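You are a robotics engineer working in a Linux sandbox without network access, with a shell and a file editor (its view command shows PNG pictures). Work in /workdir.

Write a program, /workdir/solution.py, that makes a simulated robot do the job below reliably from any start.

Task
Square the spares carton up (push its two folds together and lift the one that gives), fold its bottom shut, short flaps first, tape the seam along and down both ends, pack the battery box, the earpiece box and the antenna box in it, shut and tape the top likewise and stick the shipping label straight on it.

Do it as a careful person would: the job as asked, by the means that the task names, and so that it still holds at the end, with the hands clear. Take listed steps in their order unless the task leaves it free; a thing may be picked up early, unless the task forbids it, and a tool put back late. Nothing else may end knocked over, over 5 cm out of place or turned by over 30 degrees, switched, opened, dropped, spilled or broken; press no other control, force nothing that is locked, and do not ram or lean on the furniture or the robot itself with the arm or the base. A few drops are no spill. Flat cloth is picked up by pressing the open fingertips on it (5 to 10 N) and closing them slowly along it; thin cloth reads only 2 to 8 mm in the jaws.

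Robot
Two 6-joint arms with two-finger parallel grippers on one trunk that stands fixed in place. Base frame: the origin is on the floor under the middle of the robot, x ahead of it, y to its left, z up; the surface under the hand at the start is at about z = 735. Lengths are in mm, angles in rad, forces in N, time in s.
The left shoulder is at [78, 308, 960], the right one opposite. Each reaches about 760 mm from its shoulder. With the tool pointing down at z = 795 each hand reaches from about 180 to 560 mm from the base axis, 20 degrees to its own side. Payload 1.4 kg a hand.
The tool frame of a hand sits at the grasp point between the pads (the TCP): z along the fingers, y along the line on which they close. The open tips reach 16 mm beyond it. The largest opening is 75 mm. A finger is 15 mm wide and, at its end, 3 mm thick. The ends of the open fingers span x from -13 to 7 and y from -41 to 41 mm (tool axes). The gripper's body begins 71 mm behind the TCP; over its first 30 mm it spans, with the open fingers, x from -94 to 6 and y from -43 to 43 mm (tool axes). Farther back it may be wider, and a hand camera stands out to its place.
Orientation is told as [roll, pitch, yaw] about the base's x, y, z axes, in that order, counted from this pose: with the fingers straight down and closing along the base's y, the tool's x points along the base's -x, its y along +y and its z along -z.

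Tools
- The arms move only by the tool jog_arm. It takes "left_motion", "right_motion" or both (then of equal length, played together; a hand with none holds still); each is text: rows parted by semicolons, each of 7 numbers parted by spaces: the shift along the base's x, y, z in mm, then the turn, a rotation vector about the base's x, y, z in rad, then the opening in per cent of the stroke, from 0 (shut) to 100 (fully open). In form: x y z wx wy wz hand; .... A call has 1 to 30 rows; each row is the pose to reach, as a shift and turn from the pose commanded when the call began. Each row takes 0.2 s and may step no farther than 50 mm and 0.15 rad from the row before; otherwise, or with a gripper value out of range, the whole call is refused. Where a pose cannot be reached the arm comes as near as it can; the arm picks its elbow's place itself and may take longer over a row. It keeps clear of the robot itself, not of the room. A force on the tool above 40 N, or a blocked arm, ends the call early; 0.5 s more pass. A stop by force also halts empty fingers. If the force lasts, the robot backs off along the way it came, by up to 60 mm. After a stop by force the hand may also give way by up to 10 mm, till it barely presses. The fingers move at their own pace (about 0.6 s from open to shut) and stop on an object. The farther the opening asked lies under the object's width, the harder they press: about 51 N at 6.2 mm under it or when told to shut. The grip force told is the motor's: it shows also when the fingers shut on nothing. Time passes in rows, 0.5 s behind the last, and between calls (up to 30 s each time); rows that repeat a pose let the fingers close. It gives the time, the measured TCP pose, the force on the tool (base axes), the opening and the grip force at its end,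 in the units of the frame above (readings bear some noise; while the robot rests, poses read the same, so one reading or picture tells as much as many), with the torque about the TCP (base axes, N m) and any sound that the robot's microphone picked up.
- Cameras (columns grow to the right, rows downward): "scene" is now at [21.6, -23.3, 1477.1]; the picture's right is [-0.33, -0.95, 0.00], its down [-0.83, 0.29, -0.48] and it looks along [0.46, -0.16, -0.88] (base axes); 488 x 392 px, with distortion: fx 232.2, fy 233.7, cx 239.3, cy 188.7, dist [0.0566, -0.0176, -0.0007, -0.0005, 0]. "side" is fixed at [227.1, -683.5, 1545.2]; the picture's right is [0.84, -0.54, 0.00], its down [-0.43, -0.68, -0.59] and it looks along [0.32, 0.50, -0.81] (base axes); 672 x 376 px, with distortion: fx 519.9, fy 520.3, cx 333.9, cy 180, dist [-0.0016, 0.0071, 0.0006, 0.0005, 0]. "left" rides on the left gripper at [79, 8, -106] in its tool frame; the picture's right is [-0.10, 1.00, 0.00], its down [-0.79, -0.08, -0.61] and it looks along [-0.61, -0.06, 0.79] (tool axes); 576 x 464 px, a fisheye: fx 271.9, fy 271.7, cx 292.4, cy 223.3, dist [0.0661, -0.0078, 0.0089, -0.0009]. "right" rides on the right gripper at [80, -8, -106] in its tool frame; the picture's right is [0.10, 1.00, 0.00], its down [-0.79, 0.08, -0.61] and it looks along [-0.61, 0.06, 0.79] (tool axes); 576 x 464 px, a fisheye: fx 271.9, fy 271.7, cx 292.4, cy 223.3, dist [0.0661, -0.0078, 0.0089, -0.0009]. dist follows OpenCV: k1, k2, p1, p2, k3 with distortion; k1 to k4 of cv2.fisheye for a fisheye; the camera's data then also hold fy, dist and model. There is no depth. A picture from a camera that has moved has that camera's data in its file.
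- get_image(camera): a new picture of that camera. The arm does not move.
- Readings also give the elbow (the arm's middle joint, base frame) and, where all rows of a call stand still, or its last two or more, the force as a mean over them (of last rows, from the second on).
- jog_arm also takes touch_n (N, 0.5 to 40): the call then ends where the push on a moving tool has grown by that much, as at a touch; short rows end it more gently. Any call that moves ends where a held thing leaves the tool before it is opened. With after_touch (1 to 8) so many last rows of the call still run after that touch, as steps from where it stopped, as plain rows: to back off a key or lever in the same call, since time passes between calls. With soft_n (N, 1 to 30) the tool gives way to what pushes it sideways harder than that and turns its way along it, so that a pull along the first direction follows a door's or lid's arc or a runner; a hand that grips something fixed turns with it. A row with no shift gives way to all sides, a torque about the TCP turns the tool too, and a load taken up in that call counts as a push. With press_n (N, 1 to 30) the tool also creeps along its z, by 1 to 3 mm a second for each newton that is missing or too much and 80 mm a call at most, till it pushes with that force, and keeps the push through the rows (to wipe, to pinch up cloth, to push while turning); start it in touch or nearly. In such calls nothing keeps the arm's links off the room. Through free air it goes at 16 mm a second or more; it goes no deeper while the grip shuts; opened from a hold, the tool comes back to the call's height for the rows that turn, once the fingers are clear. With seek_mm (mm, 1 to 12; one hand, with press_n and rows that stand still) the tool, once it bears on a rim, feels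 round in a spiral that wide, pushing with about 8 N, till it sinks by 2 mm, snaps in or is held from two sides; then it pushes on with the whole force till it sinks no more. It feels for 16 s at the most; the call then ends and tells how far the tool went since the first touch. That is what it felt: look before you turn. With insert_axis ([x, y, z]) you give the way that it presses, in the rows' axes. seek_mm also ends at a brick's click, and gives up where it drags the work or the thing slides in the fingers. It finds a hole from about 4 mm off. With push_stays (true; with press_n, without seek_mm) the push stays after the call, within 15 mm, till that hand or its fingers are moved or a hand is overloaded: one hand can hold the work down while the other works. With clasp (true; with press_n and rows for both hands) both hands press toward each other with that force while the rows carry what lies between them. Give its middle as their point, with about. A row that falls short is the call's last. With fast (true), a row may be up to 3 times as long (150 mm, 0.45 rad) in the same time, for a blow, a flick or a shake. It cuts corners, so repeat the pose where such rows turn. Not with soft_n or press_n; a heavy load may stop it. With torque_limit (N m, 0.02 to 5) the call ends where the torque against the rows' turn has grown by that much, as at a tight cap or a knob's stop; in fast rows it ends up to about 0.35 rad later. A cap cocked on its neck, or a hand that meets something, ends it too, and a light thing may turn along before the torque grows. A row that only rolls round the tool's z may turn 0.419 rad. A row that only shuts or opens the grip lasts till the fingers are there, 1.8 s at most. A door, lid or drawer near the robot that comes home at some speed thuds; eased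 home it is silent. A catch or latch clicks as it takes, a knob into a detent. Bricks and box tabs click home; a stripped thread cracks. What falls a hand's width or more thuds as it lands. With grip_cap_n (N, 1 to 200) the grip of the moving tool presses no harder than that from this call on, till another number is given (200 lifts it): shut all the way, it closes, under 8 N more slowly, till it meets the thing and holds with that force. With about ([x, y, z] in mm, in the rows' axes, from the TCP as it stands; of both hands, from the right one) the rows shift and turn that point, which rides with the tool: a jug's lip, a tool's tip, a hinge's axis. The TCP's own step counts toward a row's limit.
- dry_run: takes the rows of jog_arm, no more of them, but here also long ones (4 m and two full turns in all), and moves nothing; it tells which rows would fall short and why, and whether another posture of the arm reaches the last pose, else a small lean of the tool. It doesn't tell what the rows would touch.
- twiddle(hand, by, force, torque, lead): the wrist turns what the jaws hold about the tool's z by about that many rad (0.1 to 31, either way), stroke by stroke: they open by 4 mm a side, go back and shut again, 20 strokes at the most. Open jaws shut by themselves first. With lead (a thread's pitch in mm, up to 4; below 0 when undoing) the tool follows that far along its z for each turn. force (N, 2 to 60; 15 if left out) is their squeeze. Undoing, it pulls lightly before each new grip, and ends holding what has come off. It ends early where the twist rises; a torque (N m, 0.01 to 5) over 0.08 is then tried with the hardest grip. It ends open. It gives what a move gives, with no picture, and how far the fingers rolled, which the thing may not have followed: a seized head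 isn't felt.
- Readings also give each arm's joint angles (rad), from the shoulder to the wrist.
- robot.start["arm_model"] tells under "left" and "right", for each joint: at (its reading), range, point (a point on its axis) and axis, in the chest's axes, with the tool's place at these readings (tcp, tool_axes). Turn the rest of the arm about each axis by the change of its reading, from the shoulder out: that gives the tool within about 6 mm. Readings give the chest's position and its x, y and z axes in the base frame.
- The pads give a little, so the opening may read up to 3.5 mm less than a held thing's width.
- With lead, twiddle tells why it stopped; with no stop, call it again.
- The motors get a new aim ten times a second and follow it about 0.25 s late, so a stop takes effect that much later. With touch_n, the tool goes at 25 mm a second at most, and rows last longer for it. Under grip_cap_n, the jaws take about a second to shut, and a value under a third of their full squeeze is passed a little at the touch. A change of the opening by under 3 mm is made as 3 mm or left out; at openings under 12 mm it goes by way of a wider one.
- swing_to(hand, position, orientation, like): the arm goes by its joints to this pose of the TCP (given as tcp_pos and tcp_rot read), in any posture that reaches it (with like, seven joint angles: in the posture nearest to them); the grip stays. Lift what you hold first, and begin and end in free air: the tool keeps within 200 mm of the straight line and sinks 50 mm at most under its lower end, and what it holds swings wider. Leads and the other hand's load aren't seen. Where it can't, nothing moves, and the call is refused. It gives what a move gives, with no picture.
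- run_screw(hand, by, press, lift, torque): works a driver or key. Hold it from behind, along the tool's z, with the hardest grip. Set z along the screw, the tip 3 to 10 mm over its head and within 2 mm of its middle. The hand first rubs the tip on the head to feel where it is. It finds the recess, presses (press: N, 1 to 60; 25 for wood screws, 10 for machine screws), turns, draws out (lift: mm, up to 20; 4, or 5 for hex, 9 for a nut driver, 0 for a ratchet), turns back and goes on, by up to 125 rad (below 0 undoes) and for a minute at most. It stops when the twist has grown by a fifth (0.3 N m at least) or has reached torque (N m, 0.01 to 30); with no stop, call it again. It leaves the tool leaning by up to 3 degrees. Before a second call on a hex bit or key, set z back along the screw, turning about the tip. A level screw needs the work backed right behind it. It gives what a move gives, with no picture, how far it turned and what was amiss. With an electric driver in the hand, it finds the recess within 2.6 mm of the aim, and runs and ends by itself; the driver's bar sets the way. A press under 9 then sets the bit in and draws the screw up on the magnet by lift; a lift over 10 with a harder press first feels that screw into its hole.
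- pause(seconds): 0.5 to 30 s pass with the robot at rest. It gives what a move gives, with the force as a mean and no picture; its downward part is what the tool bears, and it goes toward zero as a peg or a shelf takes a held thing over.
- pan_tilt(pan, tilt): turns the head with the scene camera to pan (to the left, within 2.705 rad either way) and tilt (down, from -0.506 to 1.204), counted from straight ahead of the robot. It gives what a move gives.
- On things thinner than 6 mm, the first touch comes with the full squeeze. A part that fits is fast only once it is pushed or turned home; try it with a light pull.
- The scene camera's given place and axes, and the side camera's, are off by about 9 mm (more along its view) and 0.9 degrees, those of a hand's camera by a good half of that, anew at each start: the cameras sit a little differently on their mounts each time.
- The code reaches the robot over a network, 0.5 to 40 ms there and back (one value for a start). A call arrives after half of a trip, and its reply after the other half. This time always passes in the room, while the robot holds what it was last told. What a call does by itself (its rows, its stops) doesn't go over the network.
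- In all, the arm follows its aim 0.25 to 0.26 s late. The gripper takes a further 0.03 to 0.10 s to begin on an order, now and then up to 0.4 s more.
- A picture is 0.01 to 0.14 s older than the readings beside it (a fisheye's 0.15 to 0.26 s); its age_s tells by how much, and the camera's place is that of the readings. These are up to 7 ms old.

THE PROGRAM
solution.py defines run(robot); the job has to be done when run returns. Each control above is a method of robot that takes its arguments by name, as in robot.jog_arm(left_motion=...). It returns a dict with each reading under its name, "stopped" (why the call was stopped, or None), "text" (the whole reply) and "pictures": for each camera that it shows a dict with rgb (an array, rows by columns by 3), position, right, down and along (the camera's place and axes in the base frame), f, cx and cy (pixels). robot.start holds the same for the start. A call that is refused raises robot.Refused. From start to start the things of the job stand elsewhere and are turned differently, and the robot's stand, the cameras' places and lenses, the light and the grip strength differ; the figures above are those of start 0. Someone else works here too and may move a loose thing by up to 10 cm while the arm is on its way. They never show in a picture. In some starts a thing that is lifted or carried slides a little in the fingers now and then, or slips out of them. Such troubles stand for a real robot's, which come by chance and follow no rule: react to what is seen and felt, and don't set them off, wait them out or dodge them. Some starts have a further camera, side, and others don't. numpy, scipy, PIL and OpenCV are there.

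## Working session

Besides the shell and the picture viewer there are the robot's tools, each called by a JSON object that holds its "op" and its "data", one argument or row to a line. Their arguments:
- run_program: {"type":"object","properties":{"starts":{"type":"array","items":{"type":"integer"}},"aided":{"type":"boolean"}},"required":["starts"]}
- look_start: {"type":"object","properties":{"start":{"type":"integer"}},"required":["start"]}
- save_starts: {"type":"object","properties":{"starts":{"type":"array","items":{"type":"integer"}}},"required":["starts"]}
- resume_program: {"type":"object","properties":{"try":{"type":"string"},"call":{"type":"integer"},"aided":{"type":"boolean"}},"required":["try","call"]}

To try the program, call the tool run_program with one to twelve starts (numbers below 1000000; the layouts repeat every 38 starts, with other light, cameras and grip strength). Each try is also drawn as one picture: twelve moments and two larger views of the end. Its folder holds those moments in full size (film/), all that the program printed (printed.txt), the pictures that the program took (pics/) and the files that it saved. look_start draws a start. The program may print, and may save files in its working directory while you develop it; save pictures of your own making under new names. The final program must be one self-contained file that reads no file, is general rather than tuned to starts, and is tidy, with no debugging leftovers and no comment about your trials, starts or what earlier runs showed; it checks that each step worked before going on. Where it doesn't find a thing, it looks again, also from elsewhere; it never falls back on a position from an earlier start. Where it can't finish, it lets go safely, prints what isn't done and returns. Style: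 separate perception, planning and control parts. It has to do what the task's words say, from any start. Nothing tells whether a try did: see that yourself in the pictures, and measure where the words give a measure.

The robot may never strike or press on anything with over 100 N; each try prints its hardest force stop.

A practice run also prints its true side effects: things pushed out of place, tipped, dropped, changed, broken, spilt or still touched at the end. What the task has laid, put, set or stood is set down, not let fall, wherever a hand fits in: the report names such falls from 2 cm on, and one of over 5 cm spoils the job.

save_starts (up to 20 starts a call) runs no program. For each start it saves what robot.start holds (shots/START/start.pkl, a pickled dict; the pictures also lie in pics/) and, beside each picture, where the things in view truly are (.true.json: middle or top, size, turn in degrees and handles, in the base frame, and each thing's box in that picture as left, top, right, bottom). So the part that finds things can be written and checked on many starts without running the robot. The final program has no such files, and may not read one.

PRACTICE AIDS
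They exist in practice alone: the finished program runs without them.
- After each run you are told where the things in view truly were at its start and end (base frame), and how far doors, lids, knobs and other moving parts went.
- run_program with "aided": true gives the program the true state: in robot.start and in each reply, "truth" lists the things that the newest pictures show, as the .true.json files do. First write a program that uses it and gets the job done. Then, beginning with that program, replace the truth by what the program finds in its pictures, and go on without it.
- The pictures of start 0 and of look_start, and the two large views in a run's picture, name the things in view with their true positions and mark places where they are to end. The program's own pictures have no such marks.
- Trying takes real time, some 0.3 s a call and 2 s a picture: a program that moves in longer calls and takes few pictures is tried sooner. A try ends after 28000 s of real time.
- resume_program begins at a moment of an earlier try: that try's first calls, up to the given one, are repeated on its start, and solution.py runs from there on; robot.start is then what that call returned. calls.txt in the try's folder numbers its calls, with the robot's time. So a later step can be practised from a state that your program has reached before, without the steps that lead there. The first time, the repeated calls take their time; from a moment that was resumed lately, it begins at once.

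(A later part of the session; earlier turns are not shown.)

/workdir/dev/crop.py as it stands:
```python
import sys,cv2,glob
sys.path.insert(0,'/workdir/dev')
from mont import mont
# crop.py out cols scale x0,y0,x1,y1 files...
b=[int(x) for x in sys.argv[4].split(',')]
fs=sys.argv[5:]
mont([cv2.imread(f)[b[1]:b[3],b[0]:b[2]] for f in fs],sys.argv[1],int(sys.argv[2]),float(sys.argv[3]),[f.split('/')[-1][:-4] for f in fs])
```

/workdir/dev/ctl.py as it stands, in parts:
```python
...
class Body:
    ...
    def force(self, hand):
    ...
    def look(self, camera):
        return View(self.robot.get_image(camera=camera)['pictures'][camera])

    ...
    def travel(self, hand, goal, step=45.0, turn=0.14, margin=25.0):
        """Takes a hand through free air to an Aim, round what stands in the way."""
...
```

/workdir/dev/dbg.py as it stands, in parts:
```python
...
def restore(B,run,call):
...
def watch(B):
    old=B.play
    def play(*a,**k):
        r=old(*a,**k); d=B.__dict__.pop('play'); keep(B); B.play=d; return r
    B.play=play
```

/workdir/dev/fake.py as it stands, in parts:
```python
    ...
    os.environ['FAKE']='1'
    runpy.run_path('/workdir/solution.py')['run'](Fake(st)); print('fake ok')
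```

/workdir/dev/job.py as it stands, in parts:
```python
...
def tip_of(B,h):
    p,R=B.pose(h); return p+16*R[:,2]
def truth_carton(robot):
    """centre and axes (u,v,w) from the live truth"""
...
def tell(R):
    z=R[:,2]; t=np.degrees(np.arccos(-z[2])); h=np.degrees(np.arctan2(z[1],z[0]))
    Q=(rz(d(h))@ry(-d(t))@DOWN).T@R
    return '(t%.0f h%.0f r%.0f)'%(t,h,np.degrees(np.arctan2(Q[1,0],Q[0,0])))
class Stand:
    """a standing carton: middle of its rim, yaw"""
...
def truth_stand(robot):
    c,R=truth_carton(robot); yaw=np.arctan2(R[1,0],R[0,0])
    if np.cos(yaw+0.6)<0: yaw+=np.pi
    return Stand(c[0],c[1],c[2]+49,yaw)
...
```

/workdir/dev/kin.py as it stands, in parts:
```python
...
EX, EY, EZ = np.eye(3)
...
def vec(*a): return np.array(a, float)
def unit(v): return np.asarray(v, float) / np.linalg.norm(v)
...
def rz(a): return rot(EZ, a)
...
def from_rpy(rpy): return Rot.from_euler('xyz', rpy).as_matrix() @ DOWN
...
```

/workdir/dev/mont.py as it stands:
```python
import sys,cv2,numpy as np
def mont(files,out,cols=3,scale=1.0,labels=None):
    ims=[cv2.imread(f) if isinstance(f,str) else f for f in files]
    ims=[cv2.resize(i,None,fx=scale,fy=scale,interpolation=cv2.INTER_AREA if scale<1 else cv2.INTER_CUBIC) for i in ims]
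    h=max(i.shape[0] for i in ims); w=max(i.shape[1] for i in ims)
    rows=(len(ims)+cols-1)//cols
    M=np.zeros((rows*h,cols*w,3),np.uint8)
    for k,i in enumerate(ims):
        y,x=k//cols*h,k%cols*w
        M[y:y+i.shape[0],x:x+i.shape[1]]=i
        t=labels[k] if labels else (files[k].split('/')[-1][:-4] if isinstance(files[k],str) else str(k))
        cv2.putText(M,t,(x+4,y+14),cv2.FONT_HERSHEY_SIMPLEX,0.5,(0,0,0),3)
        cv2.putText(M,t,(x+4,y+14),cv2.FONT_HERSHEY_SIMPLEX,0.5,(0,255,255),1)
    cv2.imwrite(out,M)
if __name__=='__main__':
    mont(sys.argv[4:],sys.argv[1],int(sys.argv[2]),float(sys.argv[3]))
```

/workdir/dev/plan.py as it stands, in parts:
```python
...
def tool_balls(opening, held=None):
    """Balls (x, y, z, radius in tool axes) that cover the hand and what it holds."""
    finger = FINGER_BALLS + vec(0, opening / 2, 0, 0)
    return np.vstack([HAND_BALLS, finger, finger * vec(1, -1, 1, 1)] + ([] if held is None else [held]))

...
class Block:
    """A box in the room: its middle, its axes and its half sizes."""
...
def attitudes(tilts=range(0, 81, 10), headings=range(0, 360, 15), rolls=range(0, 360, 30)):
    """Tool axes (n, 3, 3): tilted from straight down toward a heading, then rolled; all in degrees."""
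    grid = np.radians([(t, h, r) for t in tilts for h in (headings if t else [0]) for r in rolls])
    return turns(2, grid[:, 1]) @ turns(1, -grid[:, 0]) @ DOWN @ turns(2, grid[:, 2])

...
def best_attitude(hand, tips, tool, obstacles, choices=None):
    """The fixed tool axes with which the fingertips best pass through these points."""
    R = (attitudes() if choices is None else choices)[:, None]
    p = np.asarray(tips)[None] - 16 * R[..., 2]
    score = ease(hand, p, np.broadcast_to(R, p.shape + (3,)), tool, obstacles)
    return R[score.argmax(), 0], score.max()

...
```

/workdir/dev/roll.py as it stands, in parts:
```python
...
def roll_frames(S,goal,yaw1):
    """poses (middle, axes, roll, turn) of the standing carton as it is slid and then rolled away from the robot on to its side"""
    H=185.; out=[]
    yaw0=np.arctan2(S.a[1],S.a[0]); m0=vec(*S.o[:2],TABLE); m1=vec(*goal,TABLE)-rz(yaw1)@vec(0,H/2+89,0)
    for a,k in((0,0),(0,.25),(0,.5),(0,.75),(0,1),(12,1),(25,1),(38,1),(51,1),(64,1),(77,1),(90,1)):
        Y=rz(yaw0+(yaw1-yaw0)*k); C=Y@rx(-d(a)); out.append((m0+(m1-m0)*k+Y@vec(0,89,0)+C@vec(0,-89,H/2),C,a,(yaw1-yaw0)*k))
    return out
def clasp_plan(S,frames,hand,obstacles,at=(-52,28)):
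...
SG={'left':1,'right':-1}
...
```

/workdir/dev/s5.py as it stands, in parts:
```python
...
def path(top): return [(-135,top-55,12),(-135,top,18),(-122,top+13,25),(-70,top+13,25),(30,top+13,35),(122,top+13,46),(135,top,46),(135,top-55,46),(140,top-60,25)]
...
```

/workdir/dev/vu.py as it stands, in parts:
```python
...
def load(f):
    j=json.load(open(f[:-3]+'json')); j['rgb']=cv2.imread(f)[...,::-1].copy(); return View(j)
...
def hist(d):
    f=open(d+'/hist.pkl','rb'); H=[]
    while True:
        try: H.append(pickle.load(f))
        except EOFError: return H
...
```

```bash
cd /workdir; grep -v '^#' runs/059*/log.txt | cut -c1-200; cat runs/059*/printed.txt | tail -5
```

```text
restore err 0.19999999999998863
test 35 20 0 0
28 [16.2 10.7  0. ] [15.2  0.2 12.2] [ 2.8  1.8 -8.5]
-28 [-3.4 10.   0. ] [-12.2   1.4  13.1] [-2.4  0.2 -5.1]
test 45 20 0 0
28 [18.7 15.8  0. ] [17.9  5.3 15. ] [ 2.8  2.1 -8.4]
-28 [-3.3 10.8  0. ] [-11.6   2.2  16. ] [-2.6 -0.1 -5.2]
test 55 20 0 0
28 [0. 0. 0.] [31.3  5.7 17.9] [-0.1  0.1 -6.3]
-28 [0. 0. 0.] [-22.7   7.8  18.3] [-0.6 -1.2 -5.2]
test 65 20 0 0
28 [0.2 0.2 0. ] [29.8  6.1 19.8] [-0.   0.5 -6.6]
-28 [0.2 0.2 0. ] [-25.2   7.6  20.1] [-0.6 -1.4 -5.4]
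test 45 20 45 0
28 [15.7 14.4  0. ] [15.2  6.7 16. ] [ 2.6  1.1 -7.7]
-28 [3.5 9.9 0. ] [-13.8   5.2  17.5] [-2.1 -0.4 -5.4]
test 45 20 90 0
28 [16.1 16.5  0. ] [16.8  6.2 14.8] [ 2.   0.6 -6.8]
-28 [-6.2 11.2  0. ] [-13.2   2.2  16. ] [-1.9 -0.2 -5.5]
test 65 20 90 0
28 [6.1 3.3 0. ] [16.1  7.1 17.7] [ 1.9  0.5 -6.8]
-28 [-9.2 -2.4  0. ] [-13.    2.   18.6] [-3.1 -2.9 -4.5]
test 45 20 115 0
28 [17.3 14.7  0. ] [18.2  6.7 17.3] [ 2.3  1.7 -7.4]
-28 [1.2 9.1 0. ] [-18.    5.7  18. ] [-1.9 -1.8 -4.8]
test 35 70 150 0
28 [8.3 6.9 0. ] [10.6 -1.2 13.3] [ 2.4  0.6 -6.4]
-28 [-7.7 11.5  0. ] [-11.7   4.9  15.2] [-2.3  0.7 -6.8]
test 45 70 150 0
28 [11.8  5.9  0. ] [14.9  0.7 15.7] [ 2.   0.5 -6.5]
-28 [-7.4 10.5  0. ] [-11.3   5.9  17.2] [-2.5  0.8 -6.9]
test 25 20 0 0
28 [10.1  3.   0. ] [12.1 -4.7  9.6] [ 2.3  1.3 -7.1]
-28 [-3.3  4.4  0. ] [-9.3 -1.4 10.4] [-2.4  0.7 -5.4]
```

```bash
cd /workdir; cat > solution.py <<'E'
import sys,os
sys.path.insert(0,'/workdir/dev')
from roll import *
def run(robot):
    robot=Spy(robot); B=Body(robot); restore(B,'052',273); watch(B)
    F=os.environ.get('FAKE')
    B.look('scene'); S=truth_stand(robot) if not F else Stand(489,-98,920,d(-41))
    B.room['carton']=[Block(S.o-92*EZ,S.R,(124,89,95))]
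    fr=roll_frames(S,(550,-160),d(-88))[:1]; things=[b for k,v in B.room.items() if k!='carton' for b in v]
    W={h:clasp_plan(S,fr,h,things,at=(-60,40))[1:] for h in HANDS}
    for h in HANDS:
        P,R=W[h]; B.point[h]=16*EZ; B.travel(h,Aim(P[0]-SG[h]*25*S.a,R[0],0)); log(h,S.R.T@R[0]*10)
    def go(n,z,f=8):
        B.go(**{h:Aim(W[h][0][0]+n*S.b+z*EZ,W[h][1][0],0,SG[h]*f*S.a) for h in HANDS},step=8,ramp=2.5)
        B.look('scene')
        if F: return
        c,R=truth_carton(robot); T=truth_stand(robot)
        log((n,z,f),c,'%.0f'%np.degrees(np.arctan2(-R[2,1],R[2,2])),*[x for h in HANDS for x in(T.R.T@(tip_of(B,h)-T.o),T.R.T@B.force(h))])
    go(0,0,0); go(0,0); go(0,-12); go(0,-25); go(0,0); go(0,15); go(0,0); go(0,-12); go(0,-25); B.look('side'); B.look('left'); B.look('right')
E
python3 dev/fake.py 052 273 | tail -3; grep -v '^#' /tmp/fk/log.txt | tail -12
```

```text
fake ok
restore err 0.0
clasp left 0 1 1.65 (t60 h-60 r60) (t60 h-60 r60)
clasp right 0 1 0.98 (t60 h80 r150) (t60 h80 r150)
left [[ 0.5  5.7  8.2]
 [ 9.   3.3 -2.8]
 [-4.3  7.5 -5. ]]
right [[-6.5  6.1 -4.5]
 [ 1.1  6.6  7.4]
 [ 7.5  4.3 -5. ]]
```

{"op": "resume_program", "data": {
  "try": "052_start14",
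  "call": 273,
  "aided": true
}}

```text
start 14: the program ran to its end; ended at 403 s after 24 calls; force stops 0; side effects: ship carton right is still touched; ship carton left is still touched; picture: runs/060_start14/film.png
truly, at the start (base frame, mm): spares carton middle [450.0, -95.0, 737.0], turned -90.0 degrees; battery box middle [361.0, 78.0, 749.0], turned -26.0 degrees; spares carton inside top [405.0, -95.0, 823.0], turned -90.0 degrees; earpiece box middle [301.0, 179.0, 751.0], turned 46.0 degrees; antenna box middle [401.0, 253.0, 748.0], turned -83.0 degrees; shipping label middle [600.0, 150.0, 810.0], turned -90.0 degrees; spares carton front bottom flap middle [356.0, -95.0, 737.0], turned to 0.0 degrees (shut 90.0, open 0.0); spares carton left bottom flap middle [360.0, -60.0, 744.0], turned to 0.0 degrees (shut 90.0, open 0.0); spares carton back bottom flap middle [356.0, -265.0, 747.0], turned to 0.0 degrees (shut 90.0, open 0.0); spares carton left wall middle [450.0, -60.0, 744.0], turned to 2.0 degrees (shut 90.0, open 0.0); spares carton right bottom flap middle [360.0, -300.0, 740.0], turned to -0.0 degrees (shut 90.0, open 0.0); spares carton back wall middle [450.0, -265.0, 747.0], turned to 178.0 degrees (shut 90.0, open 0.0); spares carton right wall middle [450.0, -300.0, 740.0], turned to 2.0 degrees (shut 90.0, open 0.0); label feeder middle [626.0, 150.0, 772.0], turned -90.0 degrees; spares carton left top flap middle [540.0, -60.0, 744.0], turned to 0.0 degrees (shut 90.0, open 0.0); spares carton front top flap middle [544.0, -95.0, 737.0], turned to 0.0 degrees (shut 90.0, open 0.0)
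truly, at the end (base frame, mm): spares carton middle [431.0, -162.0, 871.0], turned -41.0 degrees; battery box middle [359.0, 92.0, 749.0], turned -17.0 degrees; spares carton inside top [488.0, -96.0, 916.0], turned -41.0 degrees; antenna box middle [401.0, 253.0, 748.0], turned -83.0 degrees; shipping label middle [600.0, 150.0, 810.0], turned -90.0 degrees; spares carton left wall middle [395.0, -16.0, 871.0], turned to 90.4 degrees (shut 90.0, open 0.0); spares carton right wall middle [579.0, -175.0, 871.0], turned to 90.4 degrees (shut 90.0, open 0.0); spares carton left top flap middle [396.0, -16.0, 782.0], turned to 1.2 degrees (shut 90.0, open 0.0); spares carton left bottom flap middle [428.0, -44.0, 918.0], turned to 90.0 degrees (shut 90.0, open 0.0); spares carton right bottom flap middle [547.0, -147.0, 918.0], turned to 90.0 degrees (shut 90.0, open 0.0); spares carton right top flap middle [579.0, -176.0, 782.0], turned to -0.0 degrees (shut 90.0, open 0.0); spares carton front bottom flap middle [459.0, -129.0, 922.0], turned to 90.2 degrees (shut 90.0, open 0.0); spares carton front top flap middle [431.0, -162.0, 778.0], turned to -0.2 degrees (shut 90.0, open 0.0); spares carton back bottom flap middle [516.0, -62.0, 922.0], turned to 90.2 degrees (shut 90.0, open 0.0); spares carton back wall middle [544.0, -30.0, 871.0], turned to 89.6 degrees (shut 90.0, open 0.0); red tape gun middle [444.0, -484.0, 764.0], turned 43.0 degrees
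truly, parts that move: spares carton front bottom flap turns from 90 (shut) to 0 (open) degrees: 0 at the start, 0 to 90.2 on the way, 90.2 at the end; spares carton left bottom flap turns from 90 (shut) to 0 (open) degrees: 0 at the start, 0 to 90 on the way, 90 at the end; spares carton back bottom flap turns from 90 (shut) to 0 (open) degrees: 0 at the start, 0 to 90.3 on the way, 90.2 at the end; spares carton left wall turns from 90 (shut) to 0 (open) degrees: 2 at the start, 2 to 90.4 on the way, 90.4 at the end; spares carton right bottom flap turns from 90 (shut) to 0 (open) degrees: -0 at the start, -0 to 90 on the way, 90 at the end; spares carton back wall turns from 90 (shut) to 0 (open) degrees: 178 at the start, 89.6 to 178 on the way, 89.6 at the end; spares carton right wall turns from 90 (shut) to 0 (open) degrees: 2 at the start, 2 to 90.4 on the way, 90.4 at the end; spares carton left top flap turns from 90 (shut) to 0 (open) degrees: 0 at the start, 0 to 1.2 on the way, 1.2 at the end
```

```bash
cd /workdir; grep -v '^#' runs/060*/log.txt | cut -c1-200; cat runs/060*/printed.txt | tail -5; cat dev/show.sh
```

```text
restore err 0.19999999999998863
clasp left 0 1 1.65 (t60 h-60 r60) (t60 h-60 r60)
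clasp right 0 1 0.99 (t60 h80 r150) (t60 h80 r150)
left [[ 0.4  5.7  8.2]
 [ 9.   3.3 -2.8]
 [-4.3  7.5 -5. ]]
right [[-6.5  6.1 -4.5]
 [ 1.1  6.6  7.4]
 [ 7.5  4.3 -5. ]]
(0, 0, 0) [486.5 -96.  871. ] 90 [-121.9  -61.7  -51.8] [ 1.4 -0.3 -1.2] [130.8 -60.3 -55.3] [-0.2  0.7  0. ]
(0, 0, 8) [486.2 -95.2 871. ] 90 [-119.5  -60.3  -51. ] [ 8.  -0.3 -0.2] [128.  -59.4 -56.5] [-8.  -0.9  0.7]
(0, -12, 8) [488.8 -97.  871. ] 90 [-119.3  -61.   -55.2] [ 9.5 -0.5 -1.3] [127.9 -59.3 -57.1] [-8.7 -0.  -0.7]
(0, -25, 8) [489.2 -96.5 871. ] 90 [-119.4  -61.3  -66.1] [11.2 -0.7 -2.2] [127.8 -59.5 -60.1] [-8.8  0.1 -2.3]
(0, 0, 8) [485.5 -92.8 876. ] 91 [-119.4  -61.7  -61.5] [ 6.3 -0.1  1.1] [128.1 -59.3 -60.8] [-7.6 -1.6  0.2]
(0, 15, 8) [486.  -92.5 884.2] 98 [-119.3  -62.6  -54.8] [5.6 0.  1.4] [128.1 -59.9 -53.9] [-7.2 -1.   0.2]
(0, 0, 8) [487.  -94.  879.5] 96 [-119.6  -62.3  -59.6] [ 8.9 -0.3 -0.4] [127.7 -59.8 -54.9] [-7.8 -0.1 -0.8]
(0, -12, 8) [485.5 -94.5 871.8] 90 [-119.3  -61.5  -65.6] [ 8.3 -0.3  0.1] [128.1 -58.8 -60.2] [-7.9 -0.1 -0.7]
(0, -25, 8) [487.2 -95.8 871. ] 90 [-119.5  -61.1  -70.7] [10.2 -0.4 -1.8] [127.7 -59.1 -61.1] [-8.4  0.3 -2.2]
#!/bin/bash
# show.sh [npics cols scale] : log of the last try + montage of its last pictures
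d=$(ls -d runs/* | sort | tail -1)
grep -v " pic " $d/log.txt | sed "s/array(//g" | cut -c1-${W:-170} | sed 's/ top [-0-9?].*//; s/v \[[^]]*\]//' | paste -sd' ' | sed 's/ #/\n#/g; s/  */ /g' | tail -${N:-50}
[ -n "$1" ] && python3 dev/mont.py v/a.png $2 $3 $(ls $d/pics/*${C}.png | tail -$1)
```

```bash
cd /workdir; cp runs/059*/solution.py solution.py; python3 - <<'E'
s=open('/workdir/solution.py').read()
s=s.replace("((35,20,0,0),(45,20,0,0),(55,20,0,0),(65,20,0,0),(45,20,45,0),(45,20,90,0),(65,20,90,0),(45,20,115,0),(35,70,150,0),(45,70,150,0),(25,20,0,0))","((55,20,0,0),(25,20,0,0),(25,20,0,0),(25,20,0,0),(25,20,0,0),(25,20,0,0),(50,20,0,0),(55,20,30,0),(65,20,60,0))")
open('/workdir/solution.py','w').write(s)
E
python3 dev/fake.py 052 273 | tail -3
```

```text
fake ok
```

{"op": "resume_program", "data": {
  "try": "052_start14",
  "call": 273,
  "aided": true
}}

```text
start 14: the program ran to its end; ended at 458 s after 85 calls; force stops 0; side effects: none; picture: runs/061_start14/film.png
truly, at the start (base frame, mm): spares carton middle [450.0, -95.0, 737.0], turned -90.0 degrees; battery box middle [361.0, 78.0, 749.0], turned -26.0 degrees; spares carton inside top [405.0, -95.0, 823.0], turned -90.0 degrees; earpiece box middle [301.0, 179.0, 751.0], turned 46.0 degrees; antenna box middle [401.0, 253.0, 748.0], turned -83.0 degrees; shipping label middle [600.0, 150.0, 810.0], turned -90.0 degrees; spares carton front bottom flap middle [356.0, -95.0, 737.0], turned to 0.0 degrees (shut 90.0, open 0.0); spares carton left bottom flap middle [360.0, -60.0, 744.0], turned to 0.0 degrees (shut 90.0, open 0.0); spares carton back bottom flap middle [356.0, -265.0, 747.0], turned to 0.0 degrees (shut 90.0, open 0.0); spares carton left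 wall middle [450.0, -60.0, 744.0], turned to 2.0 degrees (shut 90.0, open 0.0); spares carton right bottom flap middle [360.0, -300.0, 740.0], turned to -0.0 degrees (shut 90.0, open 0.0); spares carton back wall middle [450.0, -265.0, 747.0], turned to 178.0 degrees (shut 90.0, open 0.0); spares carton right wall middle [450.0, -300.0, 740.0], turned to 2.0 degrees (shut 90.0, open 0.0); label feeder middle [626.0, 150.0, 772.0], turned -90.0 degrees; spares carton left top flap middle [540.0, -60.0, 744.0], turned to 0.0 degrees (shut 90.0, open 0.0); spares carton front top flap middle [544.0, -95.0, 737.0], turned to 0.0 degrees (shut 90.0, open 0.0)
truly, at the end (base frame, mm): spares carton middle [416.0, -103.0, 871.0], turned -43.0 degrees; battery box middle [359.0, 92.0, 749.0], turned -16.0 degrees; spares carton inside top [475.0, -40.0, 916.0], turned -43.0 degrees; earpiece box middle [301.0, 179.0, 751.0], turned 46.0 degrees; antenna box middle [401.0, 253.0, 748.0], turned -83.0 degrees; shipping label middle [600.0, 150.0, 810.0], turned -90.0 degrees; spares carton front bottom flap middle [445.0, -71.0, 922.0], turned to 90.2 degrees (shut 90.0, open 0.0); spares carton right bottom flap middle [532.0, -93.0, 918.0], turned to 89.9 degrees (shut 90.0, open 0.0); spares carton back bottom flap middle [504.0, -7.0, 922.0], turned to 90.2 degrees (shut 90.0, open 0.0); spares carton left bottom flap middle [417.0, 15.0, 918.0], turned to 89.9 degrees (shut 90.0, open 0.0); spares carton right wall middle [563.0, -123.0, 871.0], turned to 90.4 degrees (shut 90.0, open 0.0); spares carton front top flap middle [416.0, -103.0, 778.0], turned to 0.6 degrees (shut 90.0, open 0.0); spares carton left wall middle [386.0, 44.0, 871.0], turned to 90.4 degrees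 (shut 90.0, open 0.0); spares carton back wall middle [534.0, 25.0, 871.0], turned to 89.6 degrees (shut 90.0, open 0.0); spares carton right top flap middle [563.0, -123.0, 782.0], turned to -0.0 degrees (shut 90.0, open 0.0); spares carton left top flap middle [386.0, 44.0, 782.0], turned to 1.2 degrees (shut 90.0, open 0.0)
truly, parts that move: spares carton front bottom flap turns from 90 (shut) to 0 (open) degrees: 0 at the start, 0 to 90.2 on the way, 90.2 at the end; spares carton left bottom flap turns from 90 (shut) to 0 (open) degrees: 0 at the start, 0 to 90 on the way, 89.9 at the end; spares carton back bottom flap turns from 90 (shut) to 0 (open) degrees: 0 at the start, 0 to 90.3 on the way, 90.2 at the end; spares carton left wall turns from 90 (shut) to 0 (open) degrees: 2 at the start, 2 to 90.4 on the way, 90.4 at the end; spares carton right bottom flap turns from 90 (shut) to 0 (open) degrees: -0 at the start, -0 to 90 on the way, 89.9 at the end; spares carton back wall turns from 90 (shut) to 0 (open) degrees: 178 at the start, 89.6 to 178 on the way, 89.6 at the end; spares carton right wall turns from 90 (shut) to 0 (open) degrees: 2 at the start, 2 to 90.4 on the way, 90.4 at the end; spares carton left top flap turns from 90 (shut) to 0 (open) degrees: 0 at the start, 0 to 1.2 on the way, 1.2 at the end
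```

```bash
cd /workdir; grep -v '^#' runs/061*/log.txt | cut -c1-200; ls runs/061*/pics | grep side.png
```

```text
restore err 0.19999999999998863
test 55 20 0 0
28 [0. 0. 0.] [32.   5.2 18.1] [ 0.2  0.7 -6.6]
-28 [0. 0. 0.] [-23.9   6.7  18.1] [-0.4 -0.4 -6. ]
test 25 20 0 0
28 [12.2  4.6  0. ] [10.  -3.7  9.3] [ 2.7  1.2 -7.6]
-28 [-3.8  6.3  0. ] [-13.3  -0.2  10.5] [-2.1  0.4 -5.1]
test 25 20 0 0
28 [12.8  2.9  0. ] [11.8 -5.3  9.1] [ 2.5  1.2 -7.6]
-28 [-3.9  5.9  0. ] [-11.9  -0.8  10.2] [-2.4  0.5 -5. ]
test 25 20 0 0
28 [11.8  4.9  0. ] [10.4 -5.4  8.9] [ 2.7  1.4 -7.6]
-28 [-4.9  7.   0. ] [-14.   -1.3  10.3] [-2.1  0.6 -5.4]
test 25 20 0 0
28 [12.2  3.4  0. ] [10.8 -4.5  9. ] [ 2.6  1.2 -7.4]
-28 [-4.7  5.2  0. ] [-13.8  -1.1  10. ] [-2.1  0.5 -5.3]
test 25 20 0 0
28 [11.8  3.4  0. ] [10.5 -5.6  9.2] [ 2.6  1.4 -7.5]
-28 [-4.5  5.7  0. ] [-13.4  -1.9  10.4] [-2.   0.7 -5.6]
test 50 20 0 0
28 [0.6 2.3 0. ] [30.1  5.3 16.9] [ 0.   0.5 -6.6]
-28 [0.6 2.3 0. ] [-24.6   7.8  17.2] [-0.3 -0.4 -5.8]
test 55 20 30 0
28 [0. 0. 0.] [27.4  6.2 19.1] [ 0.8  1.3 -7.3]
-28 [-0.1 -1.4  0. ] [-23.6   7.4  19.3] [-0.5 -0.4 -6. ]
test 65 20 60 0
28 [-0.2  3.9  0. ] [15.1  8.2 19.6] [ 2.6  1.7 -7.3]
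-28 [-14.4  -2.8   0. ] [-12.7   2.3  20.8] [-2.2 -0.  -5.9]
339_side.png
403_side.png
```

```bash
cd /workdir; cat dev/vu.py; python3 - <<'E'
import sys; sys.path.insert(0,'dev')
from job import *
import glob
for run in('053','055','056','057'):
    f=open(glob.glob('runs/'+run+'*')[0]+'/hist.pkl','rb'); H=[]
    while True:
        try: H.append(pickle.load(f))
        except EOFError: break
    last=None
    class Rb: pass
    k=0
    for n,name,kw,r in H:
        if name=='jog_arm' and 'left_motion' in kw and 'right_motion' in kw: last=r
        if name=='get_image' and last and r.get('truth'):
            rb=Rb(); rb.last=r; c=truth_carton(rb)
            if c is None: continue
            a=c[1][:,0]*np.sign(-c[1][1,0]); k+=1
            if k<9: print(run,n,c[0].round(),'tip%.0f'%np.degrees(np.arctan2(-c[1][2,1],c[1][2,2])),*[(from_rpy(last[h+'_tcp_rot']).T@(s*a)*100).round() for h,s in(('left',1),('right',-1))])
            last=None
E
```

```text
import sys,glob,json,cv2,pickle,os
sys.path.insert(0,'/workdir/dev')
from cam import *; from mont import mont
np.set_printoptions(precision=1,suppress=True,linewidth=200)
def load(f):
    j=json.load(open(f[:-3]+'json')); j['rgb']=cv2.imread(f)[...,::-1].copy(); return View(j)
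def last(): return sorted(glob.glob('/workdir/runs/*'),key=lambda s:int(s.split('/')[-1].split('_')[0]))[-1]
def hist(d):
    f=open(d+'/hist.pkl','rb'); H=[]
    while True:
        try: H.append(pickle.load(f))
        except EOFError: return H
def ortho(V,c,z,size,res=0.5,yaw=0,grid=20):
    """image up = +x, left=+y"""
    a=np.arange(size[0]/2,-size[0]/2,-res); b=np.arange(size[1]/2,-size[1]/2,-res)
    A,Bm=np.meshgrid(a,b,indexing='ij')
    P=np.stack([A,Bm,0*A],-1)@rz(yaw).T+vec(c[0],c[1],z)
    im=V.sample(P)[...,::-1].copy()
    if grid:
        for g in range(-1000,1000,grid):
            r=int(round((size[0]/2-g)/res)); cc=int(round((size[1]/2-g)/res))
            if 0<=r<im.shape[0]:
                im[r,::4]=(255,255,0); cv2.putText(im,str(g),(0,r),0,0.35,(255,0,0),1)
            if 0<=cc<im.shape[1]:
                im[::4,cc]=(255,255,0); cv2.putText(im,str(g),(cc,im.shape[0]-4),0,0.35,(255,0,0),1)
    return im
053 278 [484. -98. 872.] tip90 [-34.  -0.  94.] [ 87. -37.  33.]
053 281 [502. -77. 885.] tip99 [-32.   2.  95.] [ 88. -37.  30.]
053 283 [529. -45. 896.] tip118 [-33.  -0.  94.] [ 87. -37.  33.]
053 285 [540. -26. 895.] tip129 [-33.   1.  94.] [ 87. -38.  32.]
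053 288 [486. -55. 823.] tip-180 [-27.  11.  96.] [ 83. -43.  35.]
053 290 [486. -55. 823.] tip-180 [-25.  40.  88.] [ 77. -62.  13.]
053 293 [486. -56. 824.] tip-180 [-25.  41.  88.] [ 77. -62.  13.]
053 295 [486. -56. 824.] tip-180 [-25.  41.  88.] [ 76. -63.  15.]
055 284 [ 420. -130.  871.] tip90 [-28. -22.  94.] [ 76. -41.  51.]
055 286 [ 414. -134.  871.] tip90 [-26. -24.  93.] [ 76. -39.  52.]
055 288 [ 408. -138.  872.] tip90 [-25. -26.  93.] [ 76. -38.  54.]
055 290 [ 402. -140.  872.] tip90 [-24. -28.  93.] [ 76. -35.  55.]
055 292 [ 400. -142.  871.] tip90 [-24. -28.  93.] [ 76. -36.  54.]
055 294 [ 403. -143.  871.] tip90 [-24. -29.  93.] [ 76. -34.  55.]
055 296 [ 406. -143.  871.] tip90 [-24. -30.  92.] [ 76. -33.  55.]
055 298 [ 409. -145.  871.] tip90 [-23. -31.  92.] [ 76. -33.  56.]
056 308 [ 404. -156.  871.] tip90 [-26. -26.  93.] [ 43. -55.  71.]
056 310 [ 390. -156.  872.] tip90 [-25. -28.  93.] [ 45. -50.  74.]
056 312 [ 388. -154.  871.] tip90 [-25. -29.  92.] [ 45. -48.  75.]
056 314 [ 386. -155.  871.] tip90 [-25. -29.  92.] [ 45. -45.  77.]
056 316 [ 386. -158.  871.] tip90 [-23. -31.  92.] [ 46. -43.  78.]
056 318 [ 387. -161.  871.] tip90 [-21. -33.  92.] [ 47. -41.  78.]
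056 320 [ 388. -158.  871.] tip90 [-19. -30.  93.] [ 47. -40.  79.]
056 322 [ 425. -160.  871.] tip90 [-21. -28.  94.] [ 46. -41.  79.]
057 309 [ 424. -150.  880.] tip94 [-28. -24.  93.] [ 40. -60.  69.]
057 311 [ 434. -147.  888.] tip103 [-27. -23.  93.] [ 41. -60.  68.]
057 313 [ 424. -150.  882.] tip97 [-28. -21.  94.] [ 41. -61.  68.]
057 315 [ 412. -153.  872.] tip91 [-28. -20.  94.] [ 41. -62.  67.]
057 317 [ 429. -148.  872.] tip90 [-28. -20.  94.] [ 40. -62.  67.]
057 319 [ 448. -142.  871.] tip90 [-28. -19.  94.] [ 40. -63.  67.]
057 321 [ 434. -146.  871.] tip90 [-28. -22.  94.] [ 40. -61.  69.]
057 323 [ 416. -152.  871.] tip90 [-28. -24.  93.] [ 40. -60.  69.]
```

```bash
cd /workdir; python3 dev/crop.py v/a.png 2 2 180,200,420,400 runs/060*/pics/*_left.png runs/060*/pics/*_right.png; python3 dev/mont.py v/b.png 2 0.8 runs/060*/pics/*_left.png runs/060*/pics/*_right.png; ls runs/060*/pics | grep -E "left|right"
```

```text
356_left.json
356_left.png
357_right.json
357_right.png
```

View /workdir/v/b.png

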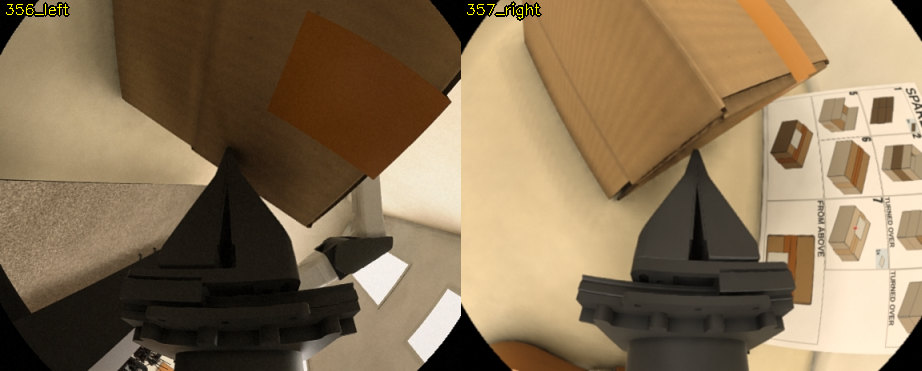

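```bash
cd /workdir; cat > solution.py <<'E'
import sys,os
sys.path.insert(0,'/workdir/dev')
from roll import *
def run(robot):
    robot=Spy(robot); B=Body(robot); restore(B,'052',273); watch(B)
    F=os.environ.get('FAKE')
    B.look('scene'); S=truth_stand(robot) if not F else Stand(489,-98,920,d(-41))
    B.room['carton']=[Block(S.o-92*EZ,S.R,(124,89,95))]
    fr=roll_frames(S,(550,-160),d(-88))[:1]; things=[b for k,v in B.room.items() if k!='carton' for b in v]
    P,R=clasp_plan(S,fr,'right',things,at=(-55,35))[1:]
    for h in HANDS: B.point[h]=16*EZ
    B.travel('right',Aim(P[0]+15*S.a,R[0],0)); B.go(right=Aim(P[0]+3*S.a))
    T=S.o-125*S.a-55*S.b-57*EZ
    A=attitudes(range(30,91,5),range(-120,60,5),range(-120,121,10))
    for want in((-26,-26,93),(0,0,100),(-40,0,90),(0,-50,86),(40,0,90),(-30,30,90)):
        C=A[np.argsort(-(np.swapaxes(A,1,2)@S.a)@unit(want))[:60]]
        RL,sc=best_attitude('left',[T,T-25*EZ],tool_balls(0),things,C); log(want,tell(RL),'%.2f'%sc,RL.T@S.a*100)
        if sc<0.1: continue
        B.travel('left',tip(T-25*S.a,RL,grip=0))
        def go(z,f=8):
            B.go(left=tip(T+z*EZ,RL,push=f*S.a),right=Aim(P[0],push=-f*S.a),step=8,ramp=2.5)
            if F: return
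            log((z,f),*[x for h in HANDS for x in(S.R.T@(tip_of(B,h)-S.o),S.R.T@B.force(h))])
        go(0,0); go(0); go(-25); go(-25,0)
        B.go(left=tip(T-25*S.a,RL))
E
python3 dev/fake.py 052 273 | tail -3; grep -v '^#' /tmp/fk/log.txt | tail -12
```

```text
fake ok
restore err 0.0
clasp right 0 1 0.98 (t60 h80 r150) (t60 h80 r150)
(-26, -26, 93) (t70 h-40 r-30) 1.24 [-28.7 -18.6  94. ]
(0, 0, 100) (t85 h-40 r20) -0.23 [-8.8  1.3 99.6]
(-40, 0, 90) (t65 h-45 r-10) 1.65 [-42.7  -0.5  90.4]
(0, -50, 86) (t60 h-45 r-90) 1.30 [ -7.  -49.9  86.4]
(40, 0, 90) (t75 h-65 r110) -0.01 [46.3  8.3 88.2]
(-30, 30, 90) (t65 h-50 r30) 1.64 [-28.3  34.4  89.5]
```

{"op": "resume_program", "data": {
  "try": "052_start14",
  "call": 273,
  "aided": true
}}

```text
start 14: the program ran to its end; ended at 429 s after 27 calls; force stops 0; side effects: ship carton right is still touched; picture: runs/062_start14/film.png
truly, at the start (base frame, mm): spares carton middle [450.0, -95.0, 737.0], turned -90.0 degrees; battery box middle [361.0, 78.0, 749.0], turned -26.0 degrees; spares carton inside top [405.0, -95.0, 823.0], turned -90.0 degrees; earpiece box middle [301.0, 179.0, 751.0], turned 46.0 degrees; antenna box middle [401.0, 253.0, 748.0], turned -83.0 degrees; shipping label middle [600.0, 150.0, 810.0], turned -90.0 degrees; spares carton front bottom flap middle [356.0, -95.0, 737.0], turned to 0.0 degrees (shut 90.0, open 0.0); spares carton left bottom flap middle [360.0, -60.0, 744.0], turned to 0.0 degrees (shut 90.0, open 0.0); spares carton back bottom flap middle [356.0, -265.0, 747.0], turned to 0.0 degrees (shut 90.0, open 0.0); spares carton left wall middle [450.0, -60.0, 744.0], turned to 2.0 degrees (shut 90.0, open 0.0); spares carton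 right bottom flap middle [360.0, -300.0, 740.0], turned to -0.0 degrees (shut 90.0, open 0.0); spares carton back wall middle [450.0, -265.0, 747.0], turned to 178.0 degrees (shut 90.0, open 0.0); spares carton right wall middle [450.0, -300.0, 740.0], turned to 2.0 degrees (shut 90.0, open 0.0); label feeder middle [626.0, 150.0, 772.0], turned -90.0 degrees; spares carton left top flap middle [540.0, -60.0, 744.0], turned to 0.0 degrees (shut 90.0, open 0.0); spares carton front top flap middle [544.0, -95.0, 737.0], turned to 0.0 degrees (shut 90.0, open 0.0)
truly, at the end (base frame, mm): spares carton middle [426.0, -166.0, 871.0], turned -39.0 degrees; battery box middle [359.0, 92.0, 749.0], turned -17.0 degrees; spares carton inside top [481.0, -99.0, 916.0], turned -39.0 degrees; earpiece box middle [301.0, 179.0, 751.0], turned 46.0 degrees; antenna box middle [401.0, 253.0, 748.0], turned -83.0 degrees; shipping label middle [600.0, 150.0, 810.0], turned -90.0 degrees; spares carton left wall middle [386.0, -21.0, 871.0], turned to 90.4 degrees (shut 90.0, open 0.0); spares carton right wall middle [575.0, -175.0, 871.0], turned to 90.4 degrees (shut 90.0, open 0.0); spares carton right top flap middle [575.0, -176.0, 782.0], turned to -0.0 degrees (shut 90.0, open 0.0); spares carton right bottom flap middle [541.0, -148.0, 918.0], turned to 89.9 degrees (shut 90.0, open 0.0); spares carton left bottom flap middle [420.0, -48.0, 918.0], turned to 89.9 degrees (shut 90.0, open 0.0); spares carton left top flap middle [387.0, -22.0, 782.0], turned to 1.2 degrees (shut 90.0, open 0.0); spares carton front bottom flap middle [453.0, -133.0, 922.0], turned to 90.2 degrees (shut 90.0, open 0.0); spares carton front top flap middle [426.0, -166.0, 778.0], turned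 to -0.1 degrees (shut 90.0, open 0.0); spares carton back bottom flap middle [508.0, -64.0, 922.0], turned to 90.2 degrees (shut 90.0, open 0.0); spares carton back wall middle [535.0, -31.0, 871.0], turned to 89.6 degrees (shut 90.0, open 0.0)
truly, parts that move: spares carton front bottom flap turns from 90 (shut) to 0 (open) degrees: 0 at the start, 0 to 90.2 on the way, 90.2 at the end; spares carton left bottom flap turns from 90 (shut) to 0 (open) degrees: 0 at the start, 0 to 90 on the way, 89.9 at the end; spares carton back bottom flap turns from 90 (shut) to 0 (open) degrees: 0 at the start, 0 to 90.3 on the way, 90.2 at the end; spares carton left wall turns from 90 (shut) to 0 (open) degrees: 2 at the start, 2 to 90.4 on the way, 90.4 at the end; spares carton right bottom flap turns from 90 (shut) to 0 (open) degrees: -0 at the start, -0 to 90 on the way, 89.9 at the end; spares carton back wall turns from 90 (shut) to 0 (open) degrees: 178 at the start, 89.6 to 178 on the way, 89.6 at the end; spares carton right wall turns from 90 (shut) to 0 (open) degrees: 2 at the start, 2 to 90.4 on the way, 90.4 at the end; spares carton left top flap turns from 90 (shut) to 0 (open) degrees: 0 at the start, 0 to 1.2 on the way, 1.2 at the end
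```

```bash
cd /workdir; grep -v '^#' runs/062*/log.txt | grep -v ', 0) ' | cut -c1-200; cat runs/062*/printed.txt | tail -5
```

```text
restore err 0.19999999999998863
clasp right 0 1 0.99 (t60 h80 r150) (t60 h80 r150)
(-26, -26, 93) (t70 h-40 r-30) 1.23 [-28.7 -18.7  94. ]
(0, 8) [-123.1  -55.5  -52.1] [ 9.1 -0.2 -1. ] [124.1 -55.5 -60.7] [-7.7  0.   0.4]
(-25, 8) [-123.   -56.3  -76.6] [ 9.3 -0.2 -1.1] [124.3 -55.4 -60.9] [-7.5  0.2  0.5]
(0, 0, 100) (t85 h-40 r50) -0.29 [-7.   5.5 99.6]
(-40, 0, 90) (t65 h-45 r-10) 1.65 [-42.7  -0.5  90.4]
(0, 8) [-124.   -56.3  -54.5] [ 8.4 -0.1 -0.6] [124.5 -55.3 -61.1] [-7.8 -0.2  0.5]
(-25, 8) [-124.   -58.3  -78.3] [ 9.9 -0.1 -1.2] [124.7 -55.1 -61.2] [-8.1 -0.7  0.6]
(0, -50, 86) (t60 h-45 r-90) 1.30 [ -6.9 -49.9  86.4]
(0, 8) [-123.2  -54.3  -52.8] [ 8.9 -0.6 -1. ] [122.9 -55.1 -61.1] [-8.  -1.   0.6]
(-25, 8) [-123.4  -54.2  -80.1] [ 7.6 -0.   0.6] [123. -55. -61.] [-8.  -1.1  0.7]
(40, 0, 90) (t75 h-65 r110) -0.02 [46.3  8.3 88.3]
(-30, 30, 90) (t65 h-50 r30) 1.64 [-28.4  34.4  89.5]
(0, 8) [-123.4  -56.3  -53.7] [ 8.2  0.2 -0.5] [124.3 -54.4 -60.7] [-8.3 -1.3  0.7]
(-25, 8) [-123.3  -57.5  -77.9] [ 9.2  0.3 -0.8] [124.4 -54.4 -61. ] [-8.3 -1.3  0.7]
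```

```bash
cd /workdir; tail -3 runs/053*/calls.txt; tail -4 runs/053*/log.txt | cut -c1-200; cat > solution.py <<'E'
import sys,os
sys.path.insert(0,'/workdir/dev')
from roll import *
def run(robot):
    robot=Spy(robot); B=Body(robot); restore(B,'053',296); watch(B); F=os.environ.get('FAKE')
    B.room['carton']=[Block(vec(486,-56,823),rz(d(-52)),(124,133,89))]
    for h in HANDS: B.point[h]=16*EZ
    B.travel('left',Aim(vec(330,330,1000),att(20,0,0)))
    for hand,t,h,r,n in(('right',25,20,0,0),('right',8,20,0,-20),('right',25,20,0,-90),('right',8,20,0,-80),('right',55,20,0,0),('left',25,-30,0,0),('left',25,-30,90,0),('left',25,-30,0,-90)):
        B.look('scene')
        if F: c,yaw=vec(486,-56,823),d(-52)
        else: c,R=truth_carton(robot); yaw=np.arctan2(R[1,0],R[0,0]); yaw+=np.pi*(np.sin(yaw)>0)
        a,b=rz(yaw)[:,0],rz(yaw)[:,1]
        R=att(t,h,r); p=c+n*b+88*EZ+a*(30 if hand=='right' else -60); f=5 if n>-50 else 2
        if hand=='left' and B.aim['right'].p[1]>-300: B.travel('right',Aim(vec(330,-380,1000),att(20,0,0)))
        try: B.travel(hand,tip(p+45*EZ,R,grip=0))
        except RuntimeError as e: log(e); continue
        B.go(**{hand:tip(p+5*EZ,R,push=-f*EZ)},step=10); A=B.aim[hand]
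        log('test',hand,t,h,r,n)
        for x in(28,-28):
            B.go(**{hand:Aim(A.p+x*a)},step=8); B.look('scene')
            if not F: log(x,rz(yaw).T@(truth_carton(robot)[0]-c),rz(yaw).T@(tip_of(B,hand)-p),rz(yaw).T@B.force(hand))
        B.go(**{hand:Aim(push=NONE)}); B.go(**{hand:Aim(B.aim[hand].p+35*EZ)})
E
python3 dev/fake.py 053 296 | tail -3; grep -v '^#' /tmp/fk/log.txt | tail -12
```

```text
299 410.1 s jog_arm
300 410.2 s get_image
301 410.2 s get_image
#299 t410   L [466  28 917] F[ 2 -1  3] w0.0 R [ 528 -275  896] F[-1  1  0] w0.0  
#300 pic scene
    end o [486 -56 823] yaw -52 tip -180 roll -0 w 90.2 bot 90.0 90.0 90.2 90.2 top 1.1 0.0 0.2 1.1
#301 pic side
fake ok
restore err 0.0
test right 25 20 0 0
right out of reach [486.6 -92.7 971.8] [ 25.7  61.1 -76.2  97.1   0.8   5.6] -0.22
test right 25 20 0 -90
test right 8 20 0 -80
test right 55 20 0 0
test left 25 -30 0 0
test left 25 -30 90 0
test left 25 -30 0 -90
```

```bash
cd /workdir; sed -i "s/'053',296/'053',299/; s/('right',8,20,0,-20)/('right',14,20,0,-20)/" solution.py; python3 dev/fake.py 053 299 | tail -3
```

```text
fake ok
```

{"op": "resume_program", "data": {
  "try": "053_start14",
  "call": 299,
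  "aided": true
}}

```text
start 14: the program ran to its end; ended at 478 s after 66 calls; force stops 0; side effects: none; picture: runs/063_start14/film.png
truly, at the start (base frame, mm): spares carton middle [450.0, -95.0, 737.0], turned -90.0 degrees; battery box middle [361.0, 78.0, 749.0], turned -26.0 degrees; spares carton inside top [405.0, -95.0, 823.0], turned -90.0 degrees; earpiece box middle [301.0, 179.0, 751.0], turned 46.0 degrees; antenna box middle [401.0, 253.0, 748.0], turned -83.0 degrees; shipping label middle [600.0, 150.0, 810.0], turned -90.0 degrees; spares carton front bottom flap middle [356.0, -95.0, 737.0], turned to 0.0 degrees (shut 90.0, open 0.0); spares carton left bottom flap middle [360.0, -60.0, 744.0], turned to 0.0 degrees (shut 90.0, open 0.0); spares carton back bottom flap middle [356.0, -265.0, 747.0], turned to 0.0 degrees (shut 90.0, open 0.0); spares carton left wall middle [450.0, -60.0, 744.0], turned to 2.0 degrees (shut 90.0, open 0.0); spares carton right bottom flap middle [360.0, -300.0, 740.0], turned to -0.0 degrees (shut 90.0, open 0.0); spares carton back wall middle [450.0, -265.0, 747.0], turned to 178.0 degrees (shut 90.0, open 0.0); spares carton right wall middle [450.0, -300.0, 740.0], turned to 2.0 degrees (shut 90.0, open 0.0); label feeder middle [626.0, 150.0, 772.0], turned -90.0 degrees; spares carton left top flap middle [540.0, -60.0, 744.0], turned to 0.0 degrees (shut 90.0, open 0.0); spares carton front top flap middle [544.0, -95.0, 737.0], turned to 0.0 degrees (shut 90.0, open 0.0)
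truly, at the end (base frame, mm): spares carton middle [463.0, -23.0, 910.0], turned -70.0 degrees; battery box middle [351.0, 112.0, 749.0], turned -1.0 degrees; spares carton inside top [505.0, -7.0, 824.0], turned -70.0 degrees; earpiece box middle [301.0, 179.0, 751.0], turned 46.0 degrees; antenna box middle [401.0, 253.0, 748.0], turned -83.0 degrees; shipping label middle [600.0, 150.0, 810.0], turned -90.0 degrees; spares carton front top flap middle [375.0, -55.0, 909.0], turned to 1.7 degrees (shut 90.0, open 0.0); spares carton left top flap middle [336.0, 60.0, 824.0], turned to 1.1 degrees (shut 90.0, open 0.0); spares carton left wall middle [420.0, 92.0, 824.0], turned to 90.3 degrees (shut 90.0, open 0.0); spares carton front bottom flap middle [510.0, -5.0, 867.0], turned to 90.1 degrees (shut 90.0, open 0.0); spares carton left bottom flap middle [479.0, 68.0, 823.0], turned to 89.9 degrees (shut 90.0, open 0.0); spares carton back top flap middle [374.0, -54.0, 737.0], turned to 0.9 degrees (shut 90.0, open 0.0); spares carton right top flap middle [420.0, -168.0, 824.0], turned to 0.0 degrees (shut 90.0, open 0.0); spares carton back bottom flap middle [510.0, -4.0, 780.0], turned to 90.2 degrees (shut 90.0, open 0.0); spares carton right bottom flap middle [534.0, -80.0, 824.0], turned to 89.9 degrees (shut 90.0, open 0.0); spares carton back wall middle [462.0, -22.0, 737.0], turned to 89.7 degrees (shut 90.0, open 0.0)
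truly, parts that move: spares carton front bottom flap turns from 90 (shut) to 0 (open) degrees: 0 at the start, 0 to 90.2 on the way, 90.1 at the end; spares carton left bottom flap turns from 90 (shut) to 0 (open) degrees: 0 at the start, 0 to 90 on the way, 89.9 at the end; spares carton back bottom flap turns from 90 (shut) to 0 (open) degrees: 0 at the start, 0 to 90.3 on the way, 90.2 at the end; spares carton left wall turns from 90 (shut) to 0 (open) degrees: 2 at the start, 2 to 90.4 on the way, 90.3 at the end; spares carton right bottom flap turns from 90 (shut) to 0 (open) degrees: -0 at the start, -0 to 90 on the way, 89.9 at the end; spares carton back wall turns from 90 (shut) to 0 (open) degrees: 178 at the start, 89.6 to 178 on the way, 89.7 at the end; spares carton right wall turns from 90 (shut) to 0 (open) degrees: 2 at the start, 2 to 90.4 on the way, 90.3 at the end; spares carton left top flap turns from 90 (shut) to 0 (open) degrees: 0 at the start, 0 to 1.2 on the way, 1.1 at the end
```

```bash
cd /workdir; grep -v '^#' runs/063*/log.txt | cut -c1-200; cat runs/063*/printed.txt | tail -5
```

```text
restore err 0.40000000000000213
test right 25 20 0 0
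28 [ 9.1  1.8 -0. ] [10.1 -8.   6.3] [ 2.3  1.6 -6.9]
-28 [-4.7  5.1 -0.3] [-11.   -3.8   7. ] [-2.4  0.8 -5.6]
right out of reach [484.4 -78.5 972. ] [ 27.5  52.8 -61.4  84.8   1.8   7.3] -0.04
test right 25 20 0 -90
28 [13.8 -0.7  0.6] [21.9 -3.9  2.7] [ 0.7  0.2 -1.9]
-28 [-10.1   2.9   0.9] [-19.6  -2.5   3. ] [-1.3 -0.  -1.2]
test right 8 20 0 -80
28 [ 4.9 -1.7  0.1] [24.7 -2.1  1.7] [ 0.3 -0.1 -0.8]
-28 [-19.8   2.2   0. ] [-21.6  -2.6   1.5] [-1.   0.3 -0.8]
test right 55 20 0 0
28 [-0.  -0.   0.1] [28.6  5.8 15. ] [-0.3  0.3 -6.2]
-28 [-0.  -0.   0.1] [-28.2   4.4  14.9] [ 0.   0.9 -6.8]
test left 25 -30 0 0
28 [20.2  6.  -0.2] [11.6 -2.9  1.1] [ 1.7  0.5 -5.7]
-28 [ 4.9  6.  17.5] [-18.3  -0.3   6.3] [-1.4 -0.2 -4.1]
test left 25 -30 90 0
28 [23.4  6.4  0. ] [12.6 -1.8 -1.8] [ 1.7  0.7 -5.2]
-28 [-12.6   1.    0.5] [-25.4  -4.5  -1.9] [-1.2 -0.3 -2.7]
test left 25 -30 0 -90
28 [19.1  3.3  0.5] [19.5 -1.4  0.7] [ 0.5  0.1 -1.6]
-28 [  2.5 -18.9   0. ] [-27.4  -1.5   1. ] [-0.7 -0.2 -0.3]
```

```bash
cd /workdir; cat > solution.py <<'E'
import sys,os
sys.path.insert(0,'/workdir/dev')
from roll import *
def run(robot):
    robot=Spy(robot); B=Body(robot); restore(B,'052',273); watch(B)
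    F=os.environ.get('FAKE')
    B.look('scene'); S=truth_stand(robot) if not F else Stand(489,-98,920,d(-41))
    B.room['carton']=[Block(S.o-92*EZ,S.R,(124,89,95))]
    things=[b for k,v in B.room.items() if k!='carton' for b in v]
    A=attitudes(range(30,91,5),range(-180,180,5),range(-180,180,15)); W={}; N={'left':-S.b,'right':S.b}
    for h in HANDS:
        T=S.o-91*N[h]-60*S.a-45*EZ; n=np.swapaxes(A,1,2)@N[h]
        R,sc=best_attitude(h,[T,T-25*EZ,T-25*N[h],T+30*EZ],tool_balls(0),things,A[(n[:,2]>0.72)&(n[:,0]<0.5)]); log(h,tell(R),'%.2f'%sc,R.T@N[h]*100)
        W[h]=T,R; B.point[h]=16*EZ; B.travel(h,tip(T-25*N[h],R,grip=0))
    def go(s,z,f=8):
        B.go(**{h:tip(W[h][0]+s*S.a+z*EZ,W[h][1],grip=0,push=f*N[h]) for h in HANDS},step=8,ramp=2.5)
        B.look('scene')
        if F: return
        c,R=truth_carton(robot); T=truth_stand(robot)
        log((s,z,f),c,'%.0f'%np.degrees(R[2,0]),*[x for h in HANDS for x in(S.R.T@(tip_of(B,h)-S.o),S.R.T@B.force(h))])
    go(0,0,0); go(0,0); go(0,-25); go(0,0); go(0,25); go(0,50); go(0,0); go(0,-25); B.look('side')
E
python3 dev/fake.py 052 273 | tail -3; grep -v '^#' /tmp/fk/log.txt | tail -12
```

```text
fake ok
restore err 0.0
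left (t65 h-95 r-15) 1.16 [-17.8 -65.6  73.3]
right (t50 h60 r15) 1.65 [-65.9  -2.1  75.2]
```

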